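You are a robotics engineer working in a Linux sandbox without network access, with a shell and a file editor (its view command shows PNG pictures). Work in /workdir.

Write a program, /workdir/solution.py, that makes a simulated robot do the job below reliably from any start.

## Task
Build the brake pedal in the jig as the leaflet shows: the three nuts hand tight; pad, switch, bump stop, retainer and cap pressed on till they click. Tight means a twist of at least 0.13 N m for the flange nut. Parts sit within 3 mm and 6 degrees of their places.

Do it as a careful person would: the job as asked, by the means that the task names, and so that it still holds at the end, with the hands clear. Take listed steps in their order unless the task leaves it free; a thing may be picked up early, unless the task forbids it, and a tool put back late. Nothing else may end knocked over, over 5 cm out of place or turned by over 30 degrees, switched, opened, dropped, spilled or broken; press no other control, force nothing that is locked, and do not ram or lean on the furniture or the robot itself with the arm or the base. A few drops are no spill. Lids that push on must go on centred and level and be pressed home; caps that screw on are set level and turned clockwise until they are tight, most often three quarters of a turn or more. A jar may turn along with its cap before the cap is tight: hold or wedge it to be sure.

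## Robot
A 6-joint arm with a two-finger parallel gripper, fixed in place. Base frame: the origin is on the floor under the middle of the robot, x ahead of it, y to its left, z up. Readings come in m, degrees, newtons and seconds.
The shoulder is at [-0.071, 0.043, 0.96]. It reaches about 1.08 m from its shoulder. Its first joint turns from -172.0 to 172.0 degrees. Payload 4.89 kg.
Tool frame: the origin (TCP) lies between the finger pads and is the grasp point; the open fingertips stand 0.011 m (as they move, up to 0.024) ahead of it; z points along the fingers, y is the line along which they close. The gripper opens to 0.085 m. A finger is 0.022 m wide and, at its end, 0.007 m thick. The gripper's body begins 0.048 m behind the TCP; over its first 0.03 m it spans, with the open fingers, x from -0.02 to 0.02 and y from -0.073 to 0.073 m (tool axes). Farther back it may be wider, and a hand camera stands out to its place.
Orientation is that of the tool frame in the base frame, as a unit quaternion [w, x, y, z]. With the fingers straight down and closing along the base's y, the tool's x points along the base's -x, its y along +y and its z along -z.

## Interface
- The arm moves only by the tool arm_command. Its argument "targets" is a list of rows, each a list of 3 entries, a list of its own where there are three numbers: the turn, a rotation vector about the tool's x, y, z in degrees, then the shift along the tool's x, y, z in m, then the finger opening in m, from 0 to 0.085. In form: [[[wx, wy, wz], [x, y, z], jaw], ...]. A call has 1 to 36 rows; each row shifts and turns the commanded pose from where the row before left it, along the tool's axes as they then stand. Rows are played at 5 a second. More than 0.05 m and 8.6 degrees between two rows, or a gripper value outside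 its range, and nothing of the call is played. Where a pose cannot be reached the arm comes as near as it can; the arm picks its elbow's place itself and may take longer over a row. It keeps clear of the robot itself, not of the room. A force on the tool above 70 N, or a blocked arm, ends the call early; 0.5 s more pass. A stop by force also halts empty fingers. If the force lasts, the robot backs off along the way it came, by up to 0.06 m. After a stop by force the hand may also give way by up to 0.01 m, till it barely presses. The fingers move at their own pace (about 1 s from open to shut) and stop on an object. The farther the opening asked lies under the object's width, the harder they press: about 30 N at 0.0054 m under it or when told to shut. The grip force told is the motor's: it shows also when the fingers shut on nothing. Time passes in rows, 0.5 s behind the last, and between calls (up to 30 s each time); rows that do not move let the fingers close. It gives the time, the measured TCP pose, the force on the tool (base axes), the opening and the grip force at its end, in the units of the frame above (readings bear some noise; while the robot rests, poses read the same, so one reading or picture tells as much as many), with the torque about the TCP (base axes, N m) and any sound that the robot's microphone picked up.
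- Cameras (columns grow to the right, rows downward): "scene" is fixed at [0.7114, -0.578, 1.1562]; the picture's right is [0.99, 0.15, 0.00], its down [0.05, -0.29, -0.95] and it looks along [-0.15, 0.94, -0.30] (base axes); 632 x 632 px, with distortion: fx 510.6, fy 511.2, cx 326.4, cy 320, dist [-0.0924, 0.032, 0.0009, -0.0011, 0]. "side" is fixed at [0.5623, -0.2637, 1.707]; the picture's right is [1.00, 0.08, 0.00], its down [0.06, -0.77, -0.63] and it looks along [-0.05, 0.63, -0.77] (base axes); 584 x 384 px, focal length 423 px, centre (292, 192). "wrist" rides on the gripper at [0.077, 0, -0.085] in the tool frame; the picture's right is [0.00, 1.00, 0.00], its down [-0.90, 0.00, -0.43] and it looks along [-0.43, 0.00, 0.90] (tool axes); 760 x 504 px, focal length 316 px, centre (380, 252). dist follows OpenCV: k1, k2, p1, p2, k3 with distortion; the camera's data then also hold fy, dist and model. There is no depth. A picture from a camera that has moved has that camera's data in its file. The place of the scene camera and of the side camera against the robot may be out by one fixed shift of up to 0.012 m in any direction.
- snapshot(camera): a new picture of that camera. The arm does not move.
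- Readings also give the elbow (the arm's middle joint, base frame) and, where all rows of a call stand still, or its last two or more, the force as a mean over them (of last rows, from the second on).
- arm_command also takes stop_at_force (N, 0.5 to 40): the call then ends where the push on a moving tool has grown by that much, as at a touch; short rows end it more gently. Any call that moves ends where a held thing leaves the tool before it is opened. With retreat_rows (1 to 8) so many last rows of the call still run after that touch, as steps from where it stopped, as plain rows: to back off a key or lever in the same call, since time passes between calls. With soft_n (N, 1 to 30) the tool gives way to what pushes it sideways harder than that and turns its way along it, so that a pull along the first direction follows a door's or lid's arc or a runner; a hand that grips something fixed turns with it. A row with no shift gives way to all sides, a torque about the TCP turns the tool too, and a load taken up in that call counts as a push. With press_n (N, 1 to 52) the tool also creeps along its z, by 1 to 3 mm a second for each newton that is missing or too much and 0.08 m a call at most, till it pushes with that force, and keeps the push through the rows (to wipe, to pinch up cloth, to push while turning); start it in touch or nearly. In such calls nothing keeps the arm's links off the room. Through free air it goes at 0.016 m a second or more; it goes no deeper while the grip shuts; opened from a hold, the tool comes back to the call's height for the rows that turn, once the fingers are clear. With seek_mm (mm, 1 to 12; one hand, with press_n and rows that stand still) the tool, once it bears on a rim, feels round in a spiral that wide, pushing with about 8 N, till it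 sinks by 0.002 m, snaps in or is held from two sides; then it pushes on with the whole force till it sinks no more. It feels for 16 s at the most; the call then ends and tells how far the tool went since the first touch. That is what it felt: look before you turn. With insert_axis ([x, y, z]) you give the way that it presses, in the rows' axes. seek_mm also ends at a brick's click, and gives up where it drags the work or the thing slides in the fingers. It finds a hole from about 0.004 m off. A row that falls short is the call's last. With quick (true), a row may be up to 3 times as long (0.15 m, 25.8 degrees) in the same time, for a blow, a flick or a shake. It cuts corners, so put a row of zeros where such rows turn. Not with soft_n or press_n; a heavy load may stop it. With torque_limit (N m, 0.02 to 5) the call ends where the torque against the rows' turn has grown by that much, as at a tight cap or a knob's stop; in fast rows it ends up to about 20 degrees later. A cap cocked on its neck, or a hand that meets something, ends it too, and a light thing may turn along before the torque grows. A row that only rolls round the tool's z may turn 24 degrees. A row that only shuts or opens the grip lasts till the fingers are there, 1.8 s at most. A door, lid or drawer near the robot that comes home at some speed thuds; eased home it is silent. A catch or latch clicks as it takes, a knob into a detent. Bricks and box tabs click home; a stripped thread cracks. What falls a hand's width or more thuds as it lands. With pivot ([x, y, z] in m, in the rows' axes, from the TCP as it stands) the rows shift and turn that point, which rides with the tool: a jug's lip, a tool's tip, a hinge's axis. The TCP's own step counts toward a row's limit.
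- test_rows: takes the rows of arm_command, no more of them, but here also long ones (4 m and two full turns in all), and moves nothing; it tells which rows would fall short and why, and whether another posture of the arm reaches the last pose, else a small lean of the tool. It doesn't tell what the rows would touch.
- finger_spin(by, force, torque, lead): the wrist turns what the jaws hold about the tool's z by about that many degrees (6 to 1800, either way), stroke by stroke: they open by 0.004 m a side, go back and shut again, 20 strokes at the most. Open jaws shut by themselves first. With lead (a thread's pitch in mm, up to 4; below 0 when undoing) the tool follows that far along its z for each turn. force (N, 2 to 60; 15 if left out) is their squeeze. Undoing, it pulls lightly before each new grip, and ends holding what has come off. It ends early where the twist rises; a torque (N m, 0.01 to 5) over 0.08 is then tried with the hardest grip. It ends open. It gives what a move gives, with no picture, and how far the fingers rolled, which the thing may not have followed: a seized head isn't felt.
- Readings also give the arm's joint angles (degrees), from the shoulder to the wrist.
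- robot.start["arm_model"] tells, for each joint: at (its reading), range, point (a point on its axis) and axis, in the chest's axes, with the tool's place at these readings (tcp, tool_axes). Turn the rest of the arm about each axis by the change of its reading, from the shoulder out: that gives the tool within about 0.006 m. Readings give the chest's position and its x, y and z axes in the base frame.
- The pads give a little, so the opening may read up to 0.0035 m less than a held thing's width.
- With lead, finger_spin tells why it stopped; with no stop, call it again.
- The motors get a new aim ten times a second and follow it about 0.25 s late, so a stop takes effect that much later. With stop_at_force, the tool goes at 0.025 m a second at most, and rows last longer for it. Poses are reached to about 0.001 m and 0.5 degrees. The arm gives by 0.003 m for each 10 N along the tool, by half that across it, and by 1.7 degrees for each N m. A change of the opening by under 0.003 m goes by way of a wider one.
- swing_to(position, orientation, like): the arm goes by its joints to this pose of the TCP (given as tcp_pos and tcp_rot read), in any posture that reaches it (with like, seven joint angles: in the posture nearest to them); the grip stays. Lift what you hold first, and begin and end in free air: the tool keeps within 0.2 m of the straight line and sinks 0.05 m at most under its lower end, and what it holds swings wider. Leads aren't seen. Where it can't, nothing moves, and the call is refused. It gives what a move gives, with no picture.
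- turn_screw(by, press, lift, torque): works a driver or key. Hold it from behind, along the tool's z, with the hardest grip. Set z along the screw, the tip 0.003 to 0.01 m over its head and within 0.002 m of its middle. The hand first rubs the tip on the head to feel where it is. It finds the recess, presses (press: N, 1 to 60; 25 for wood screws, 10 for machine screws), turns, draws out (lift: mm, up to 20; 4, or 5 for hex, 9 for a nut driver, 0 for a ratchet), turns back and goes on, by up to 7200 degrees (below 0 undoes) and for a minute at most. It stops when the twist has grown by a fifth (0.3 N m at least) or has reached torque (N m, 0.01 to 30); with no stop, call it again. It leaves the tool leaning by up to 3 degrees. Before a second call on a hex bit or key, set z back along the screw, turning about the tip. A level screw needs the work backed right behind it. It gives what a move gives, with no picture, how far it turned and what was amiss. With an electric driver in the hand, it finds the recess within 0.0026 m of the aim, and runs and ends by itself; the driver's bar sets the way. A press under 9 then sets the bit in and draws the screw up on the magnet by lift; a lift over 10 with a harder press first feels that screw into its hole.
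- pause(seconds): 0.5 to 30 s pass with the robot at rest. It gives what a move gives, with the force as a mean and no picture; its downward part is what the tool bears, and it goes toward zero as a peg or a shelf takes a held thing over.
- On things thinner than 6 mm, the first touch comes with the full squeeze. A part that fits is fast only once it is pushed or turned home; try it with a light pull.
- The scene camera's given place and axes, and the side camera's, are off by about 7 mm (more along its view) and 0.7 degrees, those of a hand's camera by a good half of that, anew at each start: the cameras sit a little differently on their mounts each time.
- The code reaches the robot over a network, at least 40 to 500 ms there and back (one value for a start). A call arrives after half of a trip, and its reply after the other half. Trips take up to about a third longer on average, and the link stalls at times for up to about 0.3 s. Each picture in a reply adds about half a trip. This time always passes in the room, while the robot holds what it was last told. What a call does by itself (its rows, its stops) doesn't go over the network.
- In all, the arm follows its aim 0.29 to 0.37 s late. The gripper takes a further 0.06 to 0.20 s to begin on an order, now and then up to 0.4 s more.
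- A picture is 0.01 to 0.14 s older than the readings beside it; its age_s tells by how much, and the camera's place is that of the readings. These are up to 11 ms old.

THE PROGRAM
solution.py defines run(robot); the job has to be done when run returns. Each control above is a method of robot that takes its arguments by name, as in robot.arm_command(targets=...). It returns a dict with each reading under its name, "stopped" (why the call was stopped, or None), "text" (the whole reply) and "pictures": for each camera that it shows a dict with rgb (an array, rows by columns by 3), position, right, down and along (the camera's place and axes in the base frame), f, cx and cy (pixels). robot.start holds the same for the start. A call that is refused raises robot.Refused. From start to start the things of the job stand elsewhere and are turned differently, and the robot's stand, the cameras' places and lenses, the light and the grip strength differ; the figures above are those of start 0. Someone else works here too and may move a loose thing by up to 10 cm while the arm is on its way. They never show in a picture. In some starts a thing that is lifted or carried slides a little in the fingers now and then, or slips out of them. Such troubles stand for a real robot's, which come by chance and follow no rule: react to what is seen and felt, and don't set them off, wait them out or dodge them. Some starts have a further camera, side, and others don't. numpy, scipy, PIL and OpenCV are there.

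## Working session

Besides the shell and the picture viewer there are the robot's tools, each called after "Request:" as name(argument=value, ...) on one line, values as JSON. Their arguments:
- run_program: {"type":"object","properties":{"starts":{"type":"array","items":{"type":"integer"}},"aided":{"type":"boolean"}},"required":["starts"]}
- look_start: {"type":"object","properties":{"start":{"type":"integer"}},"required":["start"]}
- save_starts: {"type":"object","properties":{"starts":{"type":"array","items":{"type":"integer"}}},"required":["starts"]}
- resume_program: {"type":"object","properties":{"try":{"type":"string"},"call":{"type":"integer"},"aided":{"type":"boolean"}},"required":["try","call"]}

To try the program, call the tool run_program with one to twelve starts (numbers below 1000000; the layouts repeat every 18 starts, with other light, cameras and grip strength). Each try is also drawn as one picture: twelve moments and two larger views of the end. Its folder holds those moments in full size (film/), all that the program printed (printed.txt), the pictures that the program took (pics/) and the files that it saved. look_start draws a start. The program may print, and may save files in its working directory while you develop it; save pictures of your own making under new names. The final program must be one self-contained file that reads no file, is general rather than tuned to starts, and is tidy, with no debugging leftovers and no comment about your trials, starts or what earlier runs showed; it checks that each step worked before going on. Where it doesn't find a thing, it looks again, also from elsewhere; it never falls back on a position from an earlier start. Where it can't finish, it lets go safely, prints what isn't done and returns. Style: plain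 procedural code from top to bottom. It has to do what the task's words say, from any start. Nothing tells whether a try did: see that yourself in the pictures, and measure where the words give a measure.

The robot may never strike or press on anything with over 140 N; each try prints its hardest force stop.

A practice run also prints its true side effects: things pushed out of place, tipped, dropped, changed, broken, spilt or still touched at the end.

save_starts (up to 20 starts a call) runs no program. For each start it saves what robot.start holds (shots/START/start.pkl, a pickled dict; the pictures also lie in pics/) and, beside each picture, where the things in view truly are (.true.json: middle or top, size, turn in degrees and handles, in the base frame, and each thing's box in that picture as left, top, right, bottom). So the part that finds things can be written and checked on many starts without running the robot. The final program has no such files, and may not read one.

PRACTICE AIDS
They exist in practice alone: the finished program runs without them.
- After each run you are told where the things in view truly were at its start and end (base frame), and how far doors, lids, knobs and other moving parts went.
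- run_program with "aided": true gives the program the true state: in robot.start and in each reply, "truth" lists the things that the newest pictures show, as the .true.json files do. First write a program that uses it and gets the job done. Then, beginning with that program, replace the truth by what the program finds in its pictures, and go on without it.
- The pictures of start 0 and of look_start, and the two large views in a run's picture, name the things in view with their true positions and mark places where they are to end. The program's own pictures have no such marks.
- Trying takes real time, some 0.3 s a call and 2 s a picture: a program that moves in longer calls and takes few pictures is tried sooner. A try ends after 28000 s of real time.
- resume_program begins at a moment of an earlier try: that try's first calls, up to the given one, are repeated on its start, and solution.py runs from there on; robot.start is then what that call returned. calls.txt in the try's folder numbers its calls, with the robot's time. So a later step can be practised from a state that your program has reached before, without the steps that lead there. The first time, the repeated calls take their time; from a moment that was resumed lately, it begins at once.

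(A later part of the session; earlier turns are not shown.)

```bash
cd /workdir/dev; cat p10_insert.py p11_build.py
```

```text
# ---------------------------------------------------------------- putting a part in its place

def step(name, base, place, gates, finish="rest", drop=0):
    """place: in the base part's frame; gates: the heights above it at which the part must find its way onto
    something; drop: how high it is let go, where the hand cannot follow it."""
    return SimpleNamespace(name=name, base=base, place=pose(*place), gates=gates, finish=finish, drop=drop)


STEPS = [
    step("housing", "jig", (0, 0, RAIL_TOP), (11,)),
    step("washer", "housing", (*PIVOT, 6), (85, 55.5), drop=20),
    step("lower bush", "housing", (*PIVOT, 8), (83, 53.5), drop=8),
    step("bump stop", "housing", (*PEG, 6), (15,), "click"),
    step("switch", "housing", (*BLADE, 6), (14,), "click"),
    step("arm", "housing", (*PIVOT, 12), (79, 21, 11)),
    step("upper bush", "housing", (*PIVOT, 26), (65, 35.5), drop=2),
    step("rod", "arm", (*ARM_PIN, 17), (31, 20)),
    step("sleeve", "housing", (*PIVOT, 42), (49, 19.5)),
    step("retainer", "arm", (*ARM_PIN, 27), (10,), "click"),
    step("spacer", "housing", (*LEFT_STUD, 6), (76,)),
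    step("spacer", "housing", (*RIGHT_STUD, 6), (76,)),
    step("spring", "housing", (*PIVOT, 42, 1.0), (49, 15)),
    step("washer", "housing", (*PIVOT, 57), (34, 4.5), drop=2),
    step("cover", "housing", (*PIVOT, 61), (30, 21)),
    step("nut", "housing", (*LEFT_STUD, 67), (15,), "screw"),
    step("nut", "housing", (*RIGHT_STUD, 67), (15,), "screw"),
    step("nut", "housing", (*PIVOT, 67), (24,), "screw"),
    step("pad", "arm", (246.7, -44, 0), (46,), "click"),
    step("cap", "housing", (*PIVOT, 82), (9,), "click"),
]


def place_of(rig, job):
    return (rig.jig if job.base == "jig" else named(rig, job.base).frame) @ job.place


def assembly(rig):
    """The jig with all that is fitted in it, as one model in the base frame."""
    members = [(KINDS[part.name].solids, part.frame) for part in rig.parts if part.fitted]
    return [SimpleNamespace(**{**vars(solid), "at": frame @ solid.at, "centre": apply(frame, solid.centre)})
            for solids, frame in [(JIG, rig.jig), *members] for solid in solids]


def pose_in_hand(rig, view, others):
    """Where a view shows the carried part, which may have slid or turned in the fingers, and how clearly."""
    solids = KINDS[rig.carried.name].solids
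    pads = view.tool @ pose(z=tip_reach(rig.grip.width) - 6)

    def trial(start, handicap):
        frame = fit([view], solids, start, (1, 0.3, 1.0 if handicap else 0.6, 1, 2, 2), others, pads)
        return frame, agreement([view], solids, frame, others)[0] - handicap

    def slid(frame, lengths):
        return [trial(pose(z=-length) @ frame, 0.05) for length in lengths]

    def swung(frame, turns):
        return [trial(pads @ twist([0, 0, 0, *turn]) @ inv(pads) @ frame, 0.05) for turn in turns]

    expected = view.tool @ rig.held
    offers = [trial(expected, 0)] + slid(expected, (2.5, 5, 7.5, 10, 13, 16))
    if max(score for _, score in offers) < 0.55:
        turns = np.array([(0, 4, 0), (0, 9, 0), (0, 0, 4), (9, 0, 0), (17, 0, 0)])
        offers += swung(expected, np.vstack([turns, -turns]))
    for _ in range(3):
        frame, score = max(offers, key=lambda offer: offer[1])
        if score < 0.6:
            offers += slid(frame, (-3, 0, 3)) + swung(frame, 3 * np.vstack([np.eye(3), -np.eye(3)]))
        if max(score for _, score in offers) < score + 0.02:
            break
    return max(offers, key=lambda offer: offer[1])


def sight(rig, job, goal):
    """Looks at the carried part over its goal: corrects how it is held and gives the goal as it is seen.
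    Gives None if the part sits too badly in the fingers for this step."""
    view, solids, built = look(rig), KINDS[rig.carried.name].solids, [(assembly(rig), np.eye(4))]
    frame, score = pose_in_hand(rig, view, built)
    slid = apply(inv(view.tool), frame[:3, 3])[2] - inv(rig.grip.tool)[2, 3]
    say('  held moved', untwist(inv(view.tool) @ frame @ inv(rig.held)), (score, slid))
    as_taken = np.linalg.norm((frame - view.tool @ rig.held)[:3, 3]) < 2 and turn_between(frame, view.tool @ rig.held) < 4
    if score < (0.38 if as_taken else 0.47) - 0.05 * rig.carried.doubts:
        rig.carried.doubts += 1
        return None
    rig.held = inv(view.tool) @ frame
    if slid > 3 and job.finish != "rest":
        return None
    shift = fit([view], *built[0], (1, 1, 0.1, 0.02, 0.02, 0.2), [(solids, frame)], pose(*goal[:3, 3]))
    if job.base == "arm":
        arm = named(rig, "arm")
        others = [(thing, shift @ at) for thing, at in things(rig, arm)] + [(solids, frame)]
        seen = fit([view], ARM, shift @ arm.frame, (0.3, 0.3, 0.05, 0.02, 0.02, 1.5), others)
        say('  arm moved', untwist(inv(shift @ arm.frame) @ seen), agreement([view], ARM, seen, others))
        shift, arm.frame = seen @ inv(arm.frame), inv(shift) @ seen
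    say('  goal moved', untwist(pose(*-goal[:3, 3]) @ shift @ pose(*goal[:3, 3])))
    return shift @ goal


def hold_over(rig, goal, height, within=0.4):
    settle(rig, pose(z=height) @ goal @ inv(rig.held), within, rig.held[:3, 3])


def offset_from(rig, goal):
    """How the carried part stands against the goal: its shift and its turn about the upright."""
    frame = rig.tool @ rig.held
    return np.r_[frame[:3, 3] - goal[:3, 3], wrap(yaw_of(frame) - yaw_of(goal))]


def bring_over(rig, job):
    """Carries the part to just above its place; gives the pose in which it is to end, or None if it cannot go on."""
    goal = place_of(rig, job)
    room = surroundings(rig, goal[:3, 3], rig.carried)
    held = SimpleNamespace(tool=inv(rig.held), width=rig.grip.width)
    _, goal = best_placing(rig, room, held, goals_like(job.name, goal), job.drop)
    if goal is None:
        return None
    say('placing', rel(rig, goal))
    tool = pose(z=job.gates[0] + 8) @ goal @ inv(rig.held)
    travel(rig, pose(z=14) @ tool)
    lower_to(rig, tool, 5.0, 4.0)
    if rig.stopped:
        move(rig, pose(z=6) @ rig.tool)
    return sight(rig, job, goal)


def next_aim(goal, misses, lever):
    """The pose near the goal at which the opening most likely lies, after these misses."""
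    x, y, yaw = np.mgrid[-3:3.1:0.2, -3:3.1:0.2, -1.5:1.6:0.25]
    chance = np.exp(-0.5 * ((x ** 2 + y ** 2) / 0.8 ** 2 + (yaw / 0.5) ** 2))
    for miss in misses:
        apart = (x - miss[0]) ** 2 + (y - miss[1]) ** 2 + (lever * np.radians(yaw - miss[3])) ** 2
        chance *= 1 - 0.8 * np.exp(-0.5 * apart / 0.55 ** 2)
    best = np.unravel_index(chance.argmax(), chance.shape)
    return pose(x[best], y[best]) @ goal @ pose(yaw=yaw[best])


def sink(rig, aim, height, pace, force=5.0):
    """Lowers the carried part, giving way to what pushes it sideways, till it is at this height or bears."""
    for _ in range(4):
        lower_to(rig, pose(z=height) @ aim @ inv(rig.held), force, pace)
        pushed = np.hypot(*rig.force[:2]) > 3
        if pushed:
            move(rig, pose(*0.13 * rig.force[:2]) @ rig.tool)
            aim = pose(*offset_from(rig, aim)[:2]) @ aim
        if not (rig.stopped and pushed):
            break
    return aim


def press(rig, force, rows=3, **options):
    """Pushes straight down with this force."""
    play(rig, [rig.tool] * rows, press_n=force, insert_axis=(-rig.tool[2, :3]).tolist(), **options)


def pass_gate(rig, job, goal, gate):
    """Works the part past a height at which it may meet a rim; gives the aim with which it passed, or None."""
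    aim, misses = goal, []
    if offset_from(rig, goal)[2] < gate - 3.5:
        return aim
    if offset_from(rig, goal)[2] > gate + 8:
        aim = sink(rig, aim, gate + 3, 2.5)
    height = min(gate + 2.5, offset_from(rig, goal)[2]) if not rig.stopped else offset_from(rig, goal)[2] + 1.5
    for attempt in range(9):
        hold_over(rig, aim, height)
        aim = sink(rig, aim, max(gate - 4.5, job.drop), 1.0)
        offset = offset_from(rig, goal)
        say('  gate', gate, offset, bool(rig.stopped))
        if not rig.stopped or offset[2] < gate - 3.5:
            return aim
        if attempt % 3 == 1:
            press(rig, 6, seek_mm=2.5)
            say('  seek', offset_from(rig, goal))
            if offset_from(rig, goal)[2] < min(gate - 3.5, offset[2] - 2.5):
                return pose(*offset_from(rig, aim)[:2]) @ aim
        misses.append(offset)
        aim, height = next_aim(goal, misses, 60 if job.name in ("housing", "cover", "pad") else 0), offset[2] + 1.8
    return None


def feed(rig, job, goal):
    """Lowers the carried part through its gates onto its seat."""
    rig.stopped = None
    for gate in job.gates:
        goal = pass_gate(rig, job, goal, gate)
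        if goal is None:
            return False
    if job.finish != "screw" and offset_from(rig, goal)[2] > job.drop + 7:
        goal = sink(rig, goal, job.drop or 4, 2.5)
    if job.drop:
        return True
    sink(rig, goal, -4, 1.0)
    if job.finish == "rest" and offset_from(rig, goal)[2] > 1.5:
        press(rig, 8, 5)
    say('  fed', offset_from(rig, goal), rig.force)
    return job.finish != "rest" or offset_from(rig, goal)[2] < 2.5


# ---------------------------------------------------------------- the steps

def face_pad(rig, pad):
    """Tells the pad's front from its back by the ribs; False if the pad is gone."""
    views = close_views(rig, pad.frame[:3, 3], 190, yaw_of(pad.frame) + np.array([90, 270]), 22)
    if not check_part(rig, pad, views):
        return False
    eyes = [apply(inv(pad.frame), view.camera[:3, 3]) for view in views]
    slant, view = max(zip([y / z for _, y, z in eyes], views), key=lambda entry: abs(entry[0]))
    x, z = np.meshgrid(np.arange(-19, 19.1, 0.5), np.arange(14, 34, 2))
    face = apply(pad.frame, np.dstack([x, np.full_like(x, 8 * np.sign(slant)), z]))
    steps = np.diff(shades(view, project(view, face)).mean((0, 2)))
    ribs = abs(np.mean(steps * np.exp(2j * np.pi * x[0, 1:] / RIB_PITCH)))
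    say('pad ribs', slant, ribs)
    if (ribs > 0.25) == (slant > 0):
        pad.frame = pad.frame @ pose(0, 0.8, 0, 180)
    return True


def next_part(rig, job):
    """The loose part for this step that lies nearest to its place, after a search if one has gone missing."""
    parts = [part for part in rig.parts if part.name == job.name and not part.fitted]
    missing = [part for part in parts if part.frame is None]
    if missing:
        look_again(rig, missing[0], place_of(rig, job))
    known = [part for part in parts if part.frame is not None]
    if not known:
        raise Trouble(f"the {job.name} was not found")
    return min(known, key=lambda part: gap(part.frame, place_of(rig, job)))


def plan_grip(rig, job, part):
    """A grip for the part, and whether it suits the part's place. If not, it serves to put the part aside."""
    tilt = tilt_of(part.frame)
    if tilt < 5 or tilt < 35 and part.name != "washer":
        grips = plain_grips(part.name, LEANS.get(part.name, STEEP)) if tilt < 5 else slanted_grips(part)
        grip = choose_grip(rig, part, grips, place_of(rig, job), job.drop)
        if grip:
            return grip, True
    grip = None
    if tilt < 45:
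        grip = choose_grip(rig, part, pinches(part) if part.name == "washer" else plain_grips(part.name, ANY_LEAN))
    return grip or choose_grip(rig, part, (rolling_grips if part.name in WAISTS else righting_grips)(part)), False


def fetch(rig, job, part):
    """Picks up a part in a grip that suits its place. False if it was missed, or lay awkwardly and was put down anew."""
    part.seen = middle_of(part.name, part.frame)
    say('part at', rel(rig, part.frame), tilt_of(part.frame))
    grip = None
    if part.name != "pad" or tilt_of(part.frame) > 15 or face_pad(rig, part):
        grip, suits = plan_grip(rig, job, part)
    if grip is None:
        say('NO GRIP')
        part.frame = None
        return False
    say('grip', suits, {a: b for a, b in vars(grip).items() if a not in ('tool', 'rest')}, yaw_of(grip.tool), tilt_of(part.frame @ grip.tool @ DOWN))
    if not grasp(rig, part, grip):
        say('MISSED')
        part.failed.append(part.frame @ grip.tool)
        part.frame = None
        return False
    say('held', rig.width, rig.reply['grip_force'])
    lift(rig)
    if not suits:
        put_aside(rig)
    return suits


def insert(rig, job):
    """Brings the carried part into its place and gives its pose there; None if it had to be put aside."""
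    for _ in range(3):
        goal = bring_over(rig, job)
        if goal is not None and feed(rig, job, goal):
            return goal
        say('FEED FAILED')
        lift(rig)
        if goal is None:
            break
    part = rig.carried
    put_aside(rig)
    part.frame = None
    return None


def clicked(rig):
    return [sound for sound in rig.heard if sound in ("snap", "pop")][-1:] == ["snap"]


def press_on_top(rig, part, goal):
    """Presses on the top of a part with the shut fingers till it clicks."""
    top = goal @ pose(0, 0, KINDS[part.name].height + tip_reach(0))
    room, hand = surroundings(rig, top[:3, 3], part), hand_points(0)
    tools = [top @ pose(yaw=yaw) @ DOWN for yaw in range(0, 360, 15)]
    tool = max(tools, key=lambda tool: reachable(tool) * (2 + clearance(room, tool, hand) - abs(arm_posture(tool)[1]) / 180))
    rig.jaw = 0.0
    travel(rig, pose(z=22) @ tool)
    settle(rig, pose(z=22) @ tool, 1.0)
    lower_to(rig, pose(z=-4) @ tool, 5.0, 1.5)
    for force in (20, 35, 50):
        if rig.stopped and not clicked(rig):
            press(rig, force, 6)
    say('top press', rig.tool[2, 3] - tool[2, 3], rig.heard)
    lift(rig)


def click_home(rig, part, goal):
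    """Presses the carried part on, in the grip and if need be from above; tells whether it clicked."""
    for force in (12, 17, 22):
        if not clicked(rig):
            press(rig, force, 5)
            say('pressed', force, offset_from(rig, goal), rig.heard)
    let_go(rig)
    lift(rig)
    if not clicked(rig):
        press_on_top(rig, part, goal)
    return clicked(rig)


def tighten(rig, goal):
    """Spins the nut down its thread; tells whether it came tight on its seat."""
    rig.carried = None
    for _ in range(9):
        stopped = take_reading(rig, rig.robot.finger_spin(by=1800, lead=1.5, torque=0.25))["stopped"]
        say('spun', offset_from(rig, goal), stopped)
        if stopped:
            break
    tight = "torque" in str(stopped) and offset_from(rig, goal)[2] < 5.5
    rig.jaw = rig.width
    lift(rig)
    return tight


def in_place(rig, part, goal):
    """Whether the part shows at its goal: from where the hand is, or else from round about."""
    solids, others = KINDS[part.name].solids, things(rig, part)

    def shows(views):
        seen = fit(views, solids, goal, (1, 1, 1, 1, 1, 2), others)
        say('IN PLACE', part.name, untwist(inv(goal) @ seen), agreement(views, solids, seen, others))
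        return np.linalg.norm(seen[:3, 3] - goal[:3, 3]) < 3 and agreement(views, solids, seen, others)[0] > 0.3

    return shows([look(rig)]) or shows(views_round(rig, middle_of(part.name, goal), 190))


def make_fast(rig, job, part, goal):
    """Finishes the step with the part on its seat and takes the hand away; tells whether the part is fast."""
    if job.finish == "click":
        return click_home(rig, part, goal)
    if job.finish == "screw":
        return tighten(rig, goal)
    let_go(rig)
    lift(rig)
    return True


def free_hand(rig):
    """Gets the hand empty and above the work after a mishap."""
    try:
        if rig.carried:
            check_hold(rig)
        lift(rig)
        if rig.carried:
            put_aside(rig)
    except Slipped:
        part = rig.carried
        part.seen = middle_of(part.name, rig.tool @ rig.held)
        say('SLIPPED', part.name, rel(rig, rig.tool))
        let_go(rig)
        lift(rig)
        checkpoint(rig, f'slip{NCALL[0]}')


def lies_at(part, goal):
    return any(np.linalg.norm((part.frame - like)[:3, 3]) < 2.5 and turn_between(part.frame, like) < 5
               for like in goals_like(part.name, goal))


def try_step(rig, job):
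    """One attempt at a step of the leaflet; tells whether the part is now in its place and fast."""
    part, goal, fast = next_part(rig, job), place_of(rig, job), True
    if job.finish != "rest" or not lies_at(part, goal):
        if not fetch(rig, job, part):
            return False
        rig.heard = []
        goal = insert(rig, job)
        if goal is None:
            return False
        fast = make_fast(rig, job, part, goal)
    part.frame = place_of(rig, job) if job.base == "arm" else goal
    if job.finish == "screw" and not fast:
        raise Trouble("a nut did not come tight on its seat")
    part.fitted = fast and (job.finish == "screw" or in_place(rig, part, goal))
    if not part.fitted:
        part.seen, part.frame = middle_of(part.name, goal), None
    return part.fitted


def do_step(rig, job):
    """Does one step, beginning anew if the part is missed, slips away or does not end in its place."""
    for _ in range(14):
        try:
            if try_step(rig, job):
                return
        except Mishap:
            say('MISHAP', traceback.format_exc()[-300:])
            free_hand(rig)
    raise Trouble(f"the {job.name} could not be fitted")


def withdraw(rig):
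    """Puts down what the hand still holds and takes the hand well clear of the work."""
    free_hand(rig)
    polar = to_polar(rig.tool)
    move(rig, pose(z=40) @ rig.tool, from_polar([480, polar[1], 1120, 0, 0, polar[5]]))
```

```bash
cd /workdir/dev; cat t_dev.py t_c.py t_g.py t_drop.py t_f.py t_final.py lib.py build.py tidy.py sh.sh vw.py mkcp.py; mkdir -p /tmp/dev_bak9 && cp *.py /tmp/dev_bak9/
```

```text
import pickle,time,os,base64,traceback,zlib
np.set_printoptions(suppress=True,linewidth=200,precision=2)
TRUTH=[None];LOGF=open('log.txt','w');NCALL=[0];NV=[0];T0=time.time()
def say(*a):
    LOGF.write(f'[{NCALL[0]} {time.time()-T0:.0f}s] '+' '.join(str(np.round(x,2)) if isinstance(x,(float,np.ndarray,np.floating)) else str(x) for x in a)+'\n');LOGF.flush()
class Spy:
    def __init__(s,robot): s._r=robot;s.start=robot.start;s.Refused=robot.Refused
    def __getattr__(s,n):
        f=getattr(s._r,n)
        def g(**k):
            r=f(**k);NCALL[0]+=1
            if n=='snapshot': TRUTH[0]=r.get('truth')
            if n!='snapshot':
                extra={a:b for a,b in r.items() if a not in ('stopped','text','clock','tcp_pos','tcp_rot','wrist_force','ft_torque','grip_width','grip_force','joint angles','elbow','chest position','chest axes','pictures','truth','joints allow a turn about the tool\'s z of')}
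                opts={a:b for a,b in k.items() if a!='targets'}
                if r.get('stopped') or extra or opts or VERBOSE: say('  >',n,len(k.get('targets',[])),opts,'p',np.array(r['tcp_pos'])*1000,'F',r['wrist_force'],'T',r['ft_torque'],'w',r['grip_width']*1000,'g',r['grip_force'],(r['stopped'] or '')[:90],{a:b for a,b in extra.items() if not a.startswith('stopped')} or '')
            return r
        return g
VERBOSE=False
def state(rig): return {k:v for k,v in vars(rig).items() if k not in ('robot','reply')}
_look=look
def look(rig):
    v=_look(rig);NV[0]+=1
    ok,png=cv2.imencode('.png',v.rgb)
    pickle.dump((png,v.tool,v.jaw,v.f,v.centre,state(rig)),open(f'v{NV[0]:03d}.pkl','wb'));pickle.dump(TRUTH[0],open(f't{NV[0]:03d}.pkl','wb'));v.n=NV[0];say('  view',NV[0])
    return v
def checkpoint(rig,name):
    pickle.dump((state(rig),NCALL[0],NV[0]),open(f'cp_{name}.pkl','wb'));say('CHECKPOINT',name,'call',NCALL[0],'clock',rig.reply['clock'])
def dev_rig(robot):
    robot=Spy(robot)
    if 'RESUME' in globals():
        st,NCALL[0],NV[0]=pickle.loads(zlib.decompress(base64.b64decode(RESUME)))
        rig=SimpleNamespace(robot=robot,**st);rig.reply={'clock':0};rig.heard=[]
        rig.__dict__.setdefault('surveys',1)
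        for p in rig.parts: p.__dict__.setdefault('failed',[]);p.__dict__.setdefault('seen',None);p.__dict__.setdefault('doubts',0)
        if 'tcp_pos' in robot.start: take_reading(rig,robot.start)
        return rig,True
    return make_rig(robot),False
def rel(rig,frame): return untwist(inv(rig.jig@pose(z=RAIL_TOP))@frame)
def run(robot):
    global VERBOSE
    rig,resumed=dev_rig(robot)
    try:
        if not resumed:
            prepare(rig)
            say('missing',[p.name for p in rig.parts if p.frame is None])
            checkpoint(rig,'prepared')
        VERBOSE=True
        for k in range(sum(p.fitted for p in rig.parts),LAST):
            say('=== STEP',k,STEPS[k].name)
            do_step(rig,STEPS[k]);checkpoint(rig,f'done{k}')
        withdraw(rig)
        print('ALL DONE')
    except Exception as e:
        say(traceback.format_exc());print('FAILED',sum(p.fitted for p in rig.parts),repr(e)[:150]);look(rig)
LAST=20
_place_of=place_of
def place_of(rig,job):
    if job.base!='jig' and not named(rig,job.base).fitted:
        return rig.jig@pose(z=22+12*(job.base=='arm'))@job.place
    return _place_of(rig,job)
def run(robot):
    global VERBOSE
    rig,resumed=dev_rig(robot);VERBOSE=True
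    for p in lost(rig):
        look_again(rig,p,pose());print('found',p.name,p.frame is not None and round(tilt_of(p.frame)))
    checkpoint(rig,'found')
    for k in WHICH:
        job=STEPS[k];say('=== STEP',k,job.name)
        for t in range(7):
            try:
                part=next_part(rig,job)
                print(job.name,t,rel(rig,part.frame)[:3].round(),round(tilt_of(part.frame)))
                if fetch(rig,job,part):
                    v=look(rig);fr,sc=pose_in_hand(rig,v,things(rig));print('  fetched',round(sc,2),untwist(inv(v.tool@rig.held)@fr).round(1))
                    put_aside(rig);break
            except Mishap as e:
                print('  mishap',e);say(traceback.format_exc());free_hand(rig)
            except Exception as e:
                print('  FAILED',repr(e)[:100]);say(traceback.format_exc());break
        checkpoint(rig,f'done{k}')
WHICH=[7,12]
DROP=[None]
_play=play
def play(rig,frames,**options):
    if DROP[0] is not None and rig.carried and not options:
        if DROP[0]<len(frames):
            k=DROP[0];DROP[0]=None;frames=frames[:k+2][-36:];k=max(0,len(frames)-2)
            steps=[untwist(inv(a)@b) for a,b in zip([rig.tool,*frames],frames)]
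            rows=[[s[3:].tolist(),(s[:3]/1000).tolist(),(rig.jaw if i<k else min(85,rig.grip.width+8))/1000] for i,s in enumerate(steps)]
            take_reading(rig,rig.robot.arm_command(targets=rows));rig.jaw=rig.grip.width+8
            say('DROPPED',rig.carried.name,rel(rig,rig.tool@rig.held))
            raise Slipped('dropped')
        DROP[0]-=len(frames)
    return _play(rig,frames,**options)
def arm_drop(rig,job,rng):
    part=min([p for p in rig.parts if p.name==job.name and not p.fitted and p.frame is not None],key=lambda p:gap(p.frame,place_of(rig,job)),default=None)
    far=gap(part.frame,place_of(rig,job)) if part else 300
    DROP[0]=int(rng.integers(3,10+max(far/35,6)))
def run(robot):
    global VERBOSE
    rig,resumed=dev_rig(robot)
    rng=np.random.default_rng(int(abs(sum(robot.start['tcp_pos']))*1e5))
    which=set(rng.permutation(20)[:NDROP].tolist());print('drops',sorted(which))
    try:
        if not resumed:
            prepare(rig)
            say('missing',[p.name for p in rig.parts if p.frame is None])
            checkpoint(rig,'prepared')
        VERBOSE=True
        for k in range(sum(p.fitted for p in rig.parts),LAST):
            say('=== STEP',k,STEPS[k].name)
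            if k in which and not (resumed and rig.carried is None and lost(rig)): arm_drop(rig,STEPS[k],rng)
            do_step(rig,STEPS[k]);DROP[0]=None;checkpoint(rig,f'done{k}')
        withdraw(rig)
        print('ALL DONE')
    except Exception as e:
        say(traceback.format_exc());print('FAILED',sum(p.fitted for p in rig.parts),repr(e)[:150]);look(rig)
LAST=20;NDROP=6
def run(robot):
    rig, done = make_rig(robot), 0
    try:
        prepare(rig)
        for job in STEPS:
            do_step(rig, job)
            done += 1
        print("The pedal is built.")
    except (Trouble, robot.Refused) as trouble:
        print(f"Stopped, as {trouble}. Not done: {', '.join(job.name for job in STEPS[done:])}.")
    try:
        withdraw(rig)
    except (Trouble, robot.Refused) as trouble:
        print(f"The hand may not be clear, as {trouble}.")
import glob,pickle,sys,time,json
from PIL import Image
for f in sorted(glob.glob('/workdir/dev/p[0-9][0-9]_*.py')): exec(compile(open(f).read(),f,'exec'))
def mont(ims,cols,out='/workdir/m.png'):
    h=max(i.shape[0] for i in ims);w=max(i.shape[1] for i in ims)
    W=np.zeros((h*((len(ims)+cols-1)//cols),w*cols,3),np.uint8)
    for k,i in enumerate(ims):
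        if i.ndim==2: i=np.dstack([i]*3)
        W[(k//cols)*h:(k//cols)*h+i.shape[0],(k%cols)*w:(k%cols)*w+i.shape[1]]=i
    Image.fromarray(W).save(out)
def rpose(r):
    w,x,y,z=r['tcp_rot'];T=np.eye(4);T[:3,:3]=Rotation.from_quat([x,y,z,w]).as_matrix();T[:3,3]=np.array(r['tcp_pos'])*1000;return T
def overlay(v,things,size=400,others=(),pad=16,label=None,full=False):
    U=[seen_edges(v,s,T,others)[1] for s,T in things];u=np.vstack(U+[np.zeros((0,2))])
    if full or len(u)<3: c=np.array([380,252.]);s=size/760;sz=(size,int(size*504/760))
    else: c=(u.min(0)+u.max(0))/2;s=size/((u.max(0)-u.min(0)).max()+pad);sz=(size,size)
    o=np.array(sz)/2
    im=cv2.warpAffine(np.clip(v.image/64*0.5+v.rgb*0.5,0,255).astype(np.uint8),np.array([[s,0,o[0]-c[0]*s],[0,s,o[1]-c[1]*s]]),sz,flags=cv2.INTER_CUBIC)
    for q in (u-c)*s+o: cv2.circle(im,tuple(np.round(q*8).astype(int)),5,(255,0,255),-1,cv2.LINE_AA,3)
    if label: cv2.putText(im,label,(3,14),0,0.45,(255,0,0),1,cv2.LINE_AA)
    return im
def ldview(path,mount=None):
    rgb,tool,jaw,f,c=pickle.load(open(path,'rb'))[:5]
    return make_view(dict(rgb=rgb,f=f,cx=c[0],cy=c[1]),tool,CAMERA if mount is None else mount,jaw)
def ldsurvey(d):
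    S=pickle.load(open(d+'/survey.pkl','rb'))
    V=[make_view(dict(rgb=l[0],f=l[3],cx=l[4][0],cy=l[4][1]),l[1],S['mount'],l[2]) for l in S['log']]
    return V,S
def ldv(run,n):
    png,tool,jaw,f,c,st=pickle.load(open(f'/workdir/runs/{run}/v{n:03d}.pkl','rb'))
    rig=SimpleNamespace(**st)
    for p in rig.parts: p.__dict__.setdefault('failed',[])
    return make_view(dict(rgb=cv2.imdecode(png,1),f=f,cx=c[0],cy=c[1]),tool,rig.mount,jaw),rig
def say(*a): print(*a)
def rel(rig,frame): return untwist(inv(rig.jig@pose(z=RAIL_TOP))@frame)
np.set_printoptions(suppress=True,linewidth=200,precision=2)

def ldcp(run,name):
    st,call,n=pickle.load(open(f'/workdir/runs/{run}/cp_{name}.pkl','rb'));rig=SimpleNamespace(**st)
    for p in rig.parts: p.__dict__.setdefault('failed',[])
    return rig,n
import sys,glob,base64,zlib,pickle
# usage: build.py [tail.py ...] [cp file]  -> /workdir/solution.py
src=''.join(open(f).read() for f in sorted(glob.glob('/workdir/dev/p[0-9]*_*.py')))
for t in sys.argv[1:]:
    if t.endswith('.pkl'):
        b=open(t,'rb').read();src+='\nRESUME=%r\n'%base64.b64encode(zlib.compress(b)).decode();print('resume at call',pickle.loads(b)[1])
    else: src+='\n\n'+open('/workdir/dev/'+t).read()
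compile(src,'solution.py','exec')
open('/workdir/solution.py','w').write(src)
print(len(src.splitlines()),'lines')
# builds the final solution.py: pieces + t_final.py without say()/checkpoint() statements
import ast,glob,re,sys
src=''.join(open(f).read() for f in sorted(glob.glob('/workdir/dev/p[0-9]*_*.py')))+'\n\n'+open('/workdir/dev/t_final.py').read()
tree=ast.parse(src);drop=set()
for n in ast.walk(tree):
    if isinstance(n,ast.Expr) and isinstance(n.value,ast.Call) and getattr(n.value.func,'id','') in('say','checkpoint'):
        drop|=set(range(n.lineno,n.end_lineno+1))
src=''.join(l for k,l in enumerate(src.splitlines(True),1) if k not in drop)
tree=ast.parse(src)
names=[n.id for n in ast.walk(tree) if isinstance(n,ast.Name) and isinstance(n.ctx,ast.Load)]
for n in tree.body:
    defs=[n.name] if isinstance(n,(ast.FunctionDef,ast.ClassDef)) else [t.id for a in getattr(n,'targets',[]) for t in ast.walk(a) if isinstance(t,ast.Name)] or [(a.asname or a.name) for a in getattr(n,'names',[])]
    for d in defs:
        if d not in names and d!='run': print('unused',d)
    if isinstance(n,ast.FunctionDef):
        st={x.id for x in ast.walk(n) if isinstance(x,ast.Name) and isinstance(x.ctx,ast.Store)}|{a.arg for x in ast.walk(n) if isinstance(x,ast.arguments) for a in x.args}
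        ld={x.id for x in ast.walk(n) if isinstance(x,ast.Name) and isinstance(x.ctx,ast.Load)}
        if st-ld-{'_'}: print('unused local',n.name,st-ld-{'_'})
import builtins
known=set(dir(builtins))|{x.id for x in ast.walk(tree) if isinstance(x,ast.Name) and isinstance(x.ctx,ast.Store)}|{x.name for x in ast.walk(tree) if isinstance(x,(ast.FunctionDef,ast.ClassDef,ast.ExceptHandler))}|{a.arg for x in ast.walk(tree) if isinstance(x,ast.arguments) for a in x.args+[x.kwarg,x.vararg] if a}|{(a.asname or a.name) for x in ast.walk(tree) if isinstance(x,(ast.Import,ast.ImportFrom)) for a in x.names}
print('undefined',set(names)-known)
print('long',[k for k,l in enumerate(src.splitlines(),1) if len(l)>124])
open('/workdir/solution.py','w').write(src);print(len(src.splitlines()),'lines')
#!/bin/bash
# sh.sh RUN STEP [N] : step log with view numbers
awk "/=== STEP/{p=0} /=== STEP $2 /{p=1} p" /workdir/runs/$1/log.txt | grep -v 'Traceback\|File \|\^\^\|raise \|^ *[a-z_]* *[=(]\|^$\|run_path\|^ \|MISHAP' | grep -v '  > ' | sed -e "s/np.float64//g; s/  */ /g; s/ [0-9]*s\]/]/; s/\(\.[0-9][0-9]\)[0-9][0-9]*/\1/g; s/'slack.*'opening/'op/; s/'//g" | awk '/ view /{v=v" "$NF;next} {if(v!="")$0=$0"  <v"v">"; v=""; print}' | cut -c1-150 | head -${3:-40}
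# vw.py run:n[o][z] ...   full or centre-zoomed views
from lib import *
ims=[]
for a in sys.argv[2:]:
    run,n=a.split(':');v,rig=ldv(run,int(n.rstrip('oz')))
    s,x0,y0=(2.0,250,190) if 'z' in n else (500/760,0,0)
    im=cv2.warpAffine(np.clip((v.image/64)*0.5+v.rgb*0.5,0,255).astype(np.uint8),np.array([[s,0,-x0*s],[0,s,-y0*s]]),(500,380 if 'z' in n else 332),flags=cv2.INTER_CUBIC if s>1 else cv2.INTER_AREA)
    if 'o' in n:
        th=things(rig)+([(KINDS[rig.carried.name].solids,v.tool@rig.held)] if rig.carried else [])
        for so,T in th:
            for q in (seen_edges(v,so,T,th)[1]-[x0,y0])*s: cv2.circle(im,tuple(np.round(q*8).astype(int)),4,(0,255,0) if rig.carried and so is th[-1][0] else (255,0,255),-1,cv2.LINE_AA,3)
    cv2.putText(im,a,(3,14),0,0.45,(255,0,0),1,cv2.LINE_AA);ims.append(im)
mont(ims,int(sys.argv[1]))
# mkcp.py RUN viewN -> /tmp/cp.pkl with the state at that view
import sys,pickle,re
run,n=sys.argv[1],int(sys.argv[2])
st=pickle.load(open(f'/workdir/runs/{run}/v{n:03d}.pkl','rb'))[5]
call=[int(re.match(r'\[(\d+)',l)[1]) for l in open(f'/workdir/runs/{run}/log.txt') if l.strip().endswith(f'view {n}')][0]
pickle.dump((st,call,n),open('/tmp/cp.pkl','wb'));print('call',call)
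```

```bash
cd /workdir/dev; ./sh.sh 040_start46 0 40; echo; ./sh.sh 040_start47 3 30; echo; ./sh.sh 040_start49 10 20; ./sh.sh 040_start49 11 20; python vw.py 3 040_start46:30o 040_start46:31o 040_start46:32o
```

```text
[46] === STEP 0 housing
[46] part at [-153.34 109.42 -22. -0. 0. 176.94] 0.0
[46] grip True {width: 6.7, cost: 0.0, op: 18.7, margin: 8} 180.0 0.0
[51] held 6.7 41.3  <v 22>
[53] placing [ 0. -0. 0. -0. -0. 0.]
[54] SLIPPED housing [-123.78 57.84 161.11 -161.47 79.46 0.8 ]
[57] CHECKPOINT slip57 call 57 clock 153.5
[69] examined housing [-115.23 103.94 -22. -0. 0. 158.48] 0.0 0.41  <v 23 24 25 26 27 28>
[69] aslant [-114.84 103.83 -13.73 -6.29 1.12 158.34] 4.54 0.72
[69] part at [-114.84 103.83 -13.73 -6.29 1.12 158.34] 4.54
[69] grip True {width: 6.7, cost: 0.0, op: 18.7, margin: 8} 180.0 4.54
[74] held 6.7 40.6  <v 29>
[76] placing [ 0. -0. 0. -0. -0. 0.]
[77] SLIPPED housing [ 24.08 64.36 108.81 -0.32 179.83 0.3 ]
[80] CHECKPOINT slip80 call 80 clock 227.2
[86] examined housing [ 21.4 31.77 -10. -0. 0. -87.97] 0.0 0.08  <v 30 31 32>
[86] aslant [ 17.96 -17.52 13.29 -15.39 -19.8 -2.72] 25.07 0.1

[168] === STEP 3 bump stop
[168] part at [457.26 -68.84 -22. -0. -0. 45.13] 0.0
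[168] grip True {width: 15.9, cost: 0.0, op: 27.9, margin: (7.96)} -170.0 0.0
[175] held 16.0 33.5  <v 45>
[177] placing [ 37.12 -23.22 6.01 -0. -0. 82.53]
[178] SLIPPED bump stop [457.07 -67.49 139.62 -82.91 159.67 -0.33]
[181] CHECKPOINT slip181 call 181 clock 452.6
[193] examined bump stop [ 454.43 -73.09 -14.09 105.76 35.8 -105.76] 90.0 0.65  <v 46 47 48 49 50 51>
[193] aslant [454.42 -73.1 -13.84 105.47 23.91 -97.73] 90.32 0.66
[193] part at [ 454.43 -73.09 -14.09 105.76 35.8 -105.76] 90.0
[193] grip False {width: (15.79), cost: -0.60, op: (27.79), margin: 8} -0.0 38.0
[200] held 15.5 33.9  <v 52>
[202] aside [460. -50. -22. 0. 0. 172.27]
[222] examined bump stop [460.01 -49.32 -22. -0. -0. 45.13] 0.0 0.71  <v 53 54 55 56 57 58>
[222] part at [460.01 -49.32 -22. -0. -0. 45.13] 0.0
[222] grip True {width: 15.9, cost: 0.0, op: 27.9, margin: (7.96)} -170.0 0.0
[227] held 15.5 33.4  <v 59>
[229] SLIPPED bump stop [ 460.35 -48.46 142.22 83.23 -159.5 -0.33]
[232] CHECKPOINT slip232 call 232 clock 582.5
[244] examined bump stop [ 382.37 -117.98 -14.09 -23.15 87.82 23.14] 90.0 0.62  <v 60 61 62 63 64 65>
[244] aslant [ 382.36 -117.96 -13.98 -23.4 88.86 22.97] 91.07 0.63
[244] part at [ 382.37 -117.98 -14.09 -23.15 87.82 23.14] 90.0
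[244] NO GRIP
[256] examined bump stop [ 382.4 -117.87 -14.09 -22.85 87.88 22.85] 90.0 0.63  <v 66 67 68 69 70 71>
[256] aslant [ 382.39 -117.85 -14.09 -37.31 82.83 7.55] 90.76 0.65
[256] part at [ 382.4 -117.87 -14.09 -22.85 87.88 22.85] 90.0
[256] NO GRIP
[268] examined bump stop [ 382.3 -117.86 -14.09 -23.06 87.84 23.06] 90.0 0.58  <v 72 73 74 75 76 77>
[268] aslant [ 382.26 -117.89 -13.97 -8.24 93.29 37.84] 91.37 0.59
[268] part at [ 382.3 -117.86 -14.09 -23.06 87.84 23.06] 90.0

[477] === STEP 10 spacer
[477] part at [ 286.73 -173. -22. -0. 0. 44.94] 0.0
[477] grip True {width: 16.8, cost: 0.0, op: 28.8, margin: (7.94)} -170.0 0.0
[482] held 16.8 19.8  <v 88>
[484] placing [-39.73 38.53 5.99 0. 0. 82.49]
[485] DROPPED spacer [ 49.36 11.34 106.4 -0.14 0.24 74.68]
[486] SLIPPED spacer [ 49.53 11.41 168.32 121.09 -132.9 0.14]
[489] CHECKPOINT slip489 call 489 clock 1012.5
[501] examined spacer [ 108.06 15.67 14.35 -112.19 27.01 112.19] 90.0 0.25  <v 89 90 91 92 93 94>
[501] aslant [ 99. 17.96 33.24 -129.42 15.42 84.52] 110.1 0.64
[501] part at [ 99. 17.96 33.24 -129.42 15.42 84.52] 110.1
[501] NO GRIP
[513] examined spacer [ 102.19 22.22 14.35 -114.86 22.97 114.86] 90.0 0.34  <v 95 96 97 98 99 100>
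[513] aslant [ 98.82 17.9 32.68 -128.81 11.46 82.85] 110.12 0.61
[513] part at [ 98.82 17.9 32.68 -128.81 11.46 82.85] 110.12
[513] NO GRIP
[525] examined spacer [ 108.08 16.08 14.35 -112.43 26.65 112.43] 90.0 0.25  <v 101 102 103 104 105 106>
[525] aslant [ 99.03 17.93 33.05 -131.49 44.6 95.8 ] 109.99 0.67
[525] part at [ 99.03 17.93 33.05 -131.49 44.6 95.8 ] 109.99
[525] NO GRIP
```

View /workdir/m.png

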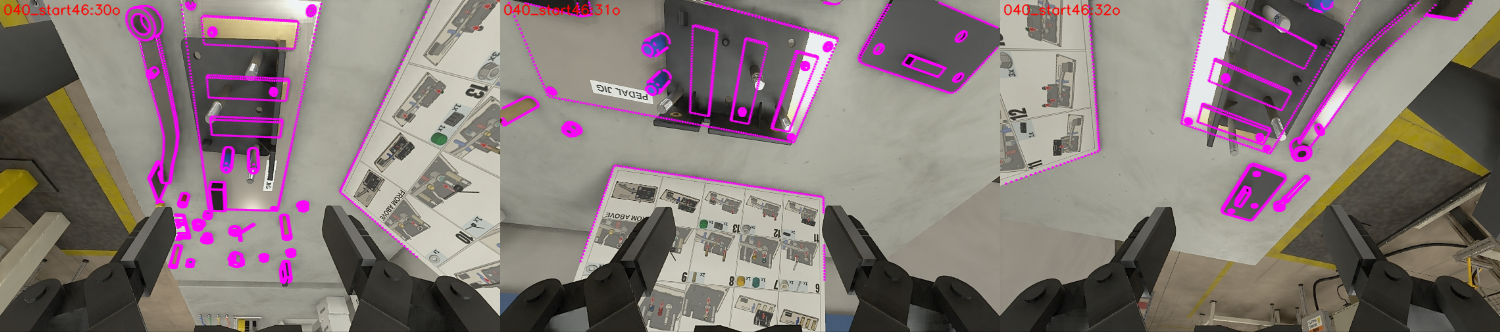

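```bash
cd /workdir/dev; tail -n 25 ../runs/040_start46/log.txt | cut -c1-200; ls ../runs/040_start46 | head -80 | tr '\n' ' '; python - <<'E'
import pickle
t=pickle.load(open('/workdir/runs/040_start46/t030.pkl','rb'))
print([x for x in t if 'hous' in str(x.get('name'))][:1])
E
cat drops.py
```

```text
[133 608s]   > arm_command 17 {} p [157.2 754.5 989.7] F [0.1, -0.5, -0.3] T [0.04, -0.03, 0.04] w 85.2 g 0.1  
[134 609s]   view 56
[135 611s]   > arm_command 11 {} p [322.  592.  988.4] F [-0.1, 0.0, -0.2] T [0.05, -0.01, 0.0] w 85.2 g 0.1  
[136 612s]   view 57
[137 613s]   > arm_command 10 {} p [482.5 429.4 990.8] F [-1.0, 0.5, 0.0] T [-0.01, 0.01, 0.02] w 85.2 g 0.1  
[138 614s]   view 58
[139 615s]   > arm_command 10 {} p [645.1 265.7 989.1] F [-0.1, 0.6, 0.3] T [-0.04, -0.01, 0.01] w 85.2 g 0.0  
[140 616s]   view 59
[141 617s]   > arm_command 10 {} p [794.1 118.6 989.7] F [-0.2, -0.4, -0.1] T [-0.01, 0.0, 0.03] w 85.2 g 0.1  
[142 618s]   view 60
[142 638s] Traceback (most recent call last):
  File "solution.py", line 2068, in run
    do_step(rig,STEPS[k]);DROP[0]=None;checkpoint(rig,f'done{k}')
    ~~~~~~~^^^^^^^^^^^^^^
  File "solution.py", line 1979, in do_step
    if try_step(rig, job):
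       ~~~~~~~~^^^^^^^^^^
  File "solution.py", line 1957, in try_step
    part, goal, fast = next_part(rig, job), place_of(rig, job), True
                       ~~~~~~~~~^^^^^^^^^^
  File "solution.py", line 1804, in next_part
    raise Trouble(f"the {job.name} was not found")
<run_path>.Trouble: the housing was not found

[143 644s]   view 61
calls.txt cp_prepared.pkl cp_slip57.pkl cp_slip80.pkl film film.png log.txt pics printed.txt solution.py t001.pkl t002.pkl t003.pkl t004.pkl t005.pkl t006.pkl t007.pkl t008.pkl t009.pkl t010.pkl t011.pkl t012.pkl t013.pkl t014.pkl t015.pkl t016.pkl t017.pkl t018.pkl t019.pkl t020.pkl t021.pkl t022.pkl t023.pkl t024.pkl t025.pkl t026.pkl t027.pkl t028.pkl t029.pkl t030.pkl t031.pkl t032.pkl t033.pkl t034.pkl t035.pkl t036.pkl t037.pkl t038.pkl t039.pkl t040.pkl t041.pkl t042.pkl t043.pkl t044.pkl t045.pkl t046.pkl t047.pkl t048.pkl t049.pkl t050.pkl t051.pkl t052.pkl t053.pkl t054.pkl t055.pkl t056.pkl t057.pkl t058.pkl t059.pkl t060.pkl t061.pkl v001.pkl v002.pkl v003.pkl v004.pkl v005.pkl v006.pkl v007.pkl v008.pkl v009.pkl [{'name': 'pedal housing', 'centre': [0.376, 0.471, 0.812], 'size': [0.16, 0.121, 0.092], 'yaw': -43.0, 'tilt': 8, 'foot_top_z': [0.759, 0.866]}]
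from lib import *
import re
TN={'housing':'pedal housing','arm':'bare pedal arm','washer':'thrust washer','lower bush':'flanged bush','upper bush':'flanged bush','spacer':'spacer tube','rod':'push rod','sleeve':'spring sleeve','spring':'return spring','cover':'housing cover','pad':'ribbed pad','retainer':'rod retainer','bump stop':'bump stop','switch':'stop lamp switch','cap':'shaft cap','nut':'nut'}
D=[]
for d in sorted(glob.glob('/workdir/runs/033_*')):
    t=open(d+'/log.txt').read()
    for m in re.finditer(r'CHECKPOINT drop(\d+) call (\d+)(?:(?!CHECKPOINT).)*?VIEWS ([a-z ]+) (\d+) (\d+)',t,re.S):
        D.append(SimpleNamespace(run=d.split('/')[-1],k=int(m.group(1)),call=int(m.group(2)),name=m.group(3),ns=list(range(int(m.group(4)),int(m.group(5))+1))))
def truth(d,rig):
    T={}
    for n in d.ns:
        for t in pickle.load(open(f'/workdir/runs/{d.run}/t{n:03d}.pkl','rb')) or []:
            if TN[d.name] in t.get('name',t.get('thing','')): p=np.array(t['centre'])*1000;T[tuple(np.round(p/6))]=np.r_[p,t.get('tilt',0)]
    known=[middle_of(p.name,p.frame) for p in rig.parts if p.frame is not None and TN.get(p.name)==TN[d.name]]
    c=[p for p in T.values() if all(np.linalg.norm(p[:3]-k)>5 for k in known)]
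    seen=[p for p in rig.parts if p.name==d.name and p.frame is None and p.seen is not None][-1].seen
    p=min(c,key=lambda p:np.hypot(*(p[:2]-seen[:2]))) if c else None
    d.tilt=None if p is None else p[3]
    return (None if p is None else p[:3]),seen
if __name__=='__main__':
    print(pickle.load(open(f'/workdir/runs/{D[0].run}/t{D[0].ns[0]:03d}.pkl','rb'))[0])
    ims=[]
    for i,d in sorted(enumerate(D),key=lambda e:e[1].k):
        V=[ldv(d.run,n) for n in d.ns];rig=V[0][1];p,seen=truth(d,rig)
        c=p if p is not None else np.r_[seen[:2],745]
        vs=[v for v,_ in V if in_sight(v,c[None])[0]] or [V[0][0]]
        v=min(vs,key=lambda v:np.linalg.norm(project(v,c)-[380,200]));u=project(v,c)
        s=(0.45 if d.name in('arm','housing') else 0.8 if d.name in('cover','rod','spring') or p is None else 1.6)
        im=cv2.warpAffine(np.clip(v.image*0.5+v.rgb*0.5,0,255).astype(np.uint8),np.array([[s,0,75-u[0]*s],[0,s,75-u[1]*s]]),(150,150),flags=cv2.INTER_CUBIC)
        cv2.putText(im,f'{i} {d.name[:7]}',(2,11),0,0.4,(255,0,0),1,cv2.LINE_AA)
        cv2.putText(im,f'h{seen[2]-740:.0f} '+(f'd{np.hypot(*(p-seen)[:2]):.0f} z{p[2]-740:.0f} t{d.tilt:.0f}' if p is not None else '?'),(2,146),0,0.4,(255,0,0),1,cv2.LINE_AA);ims.append(im)
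    mont(ims,12)
```

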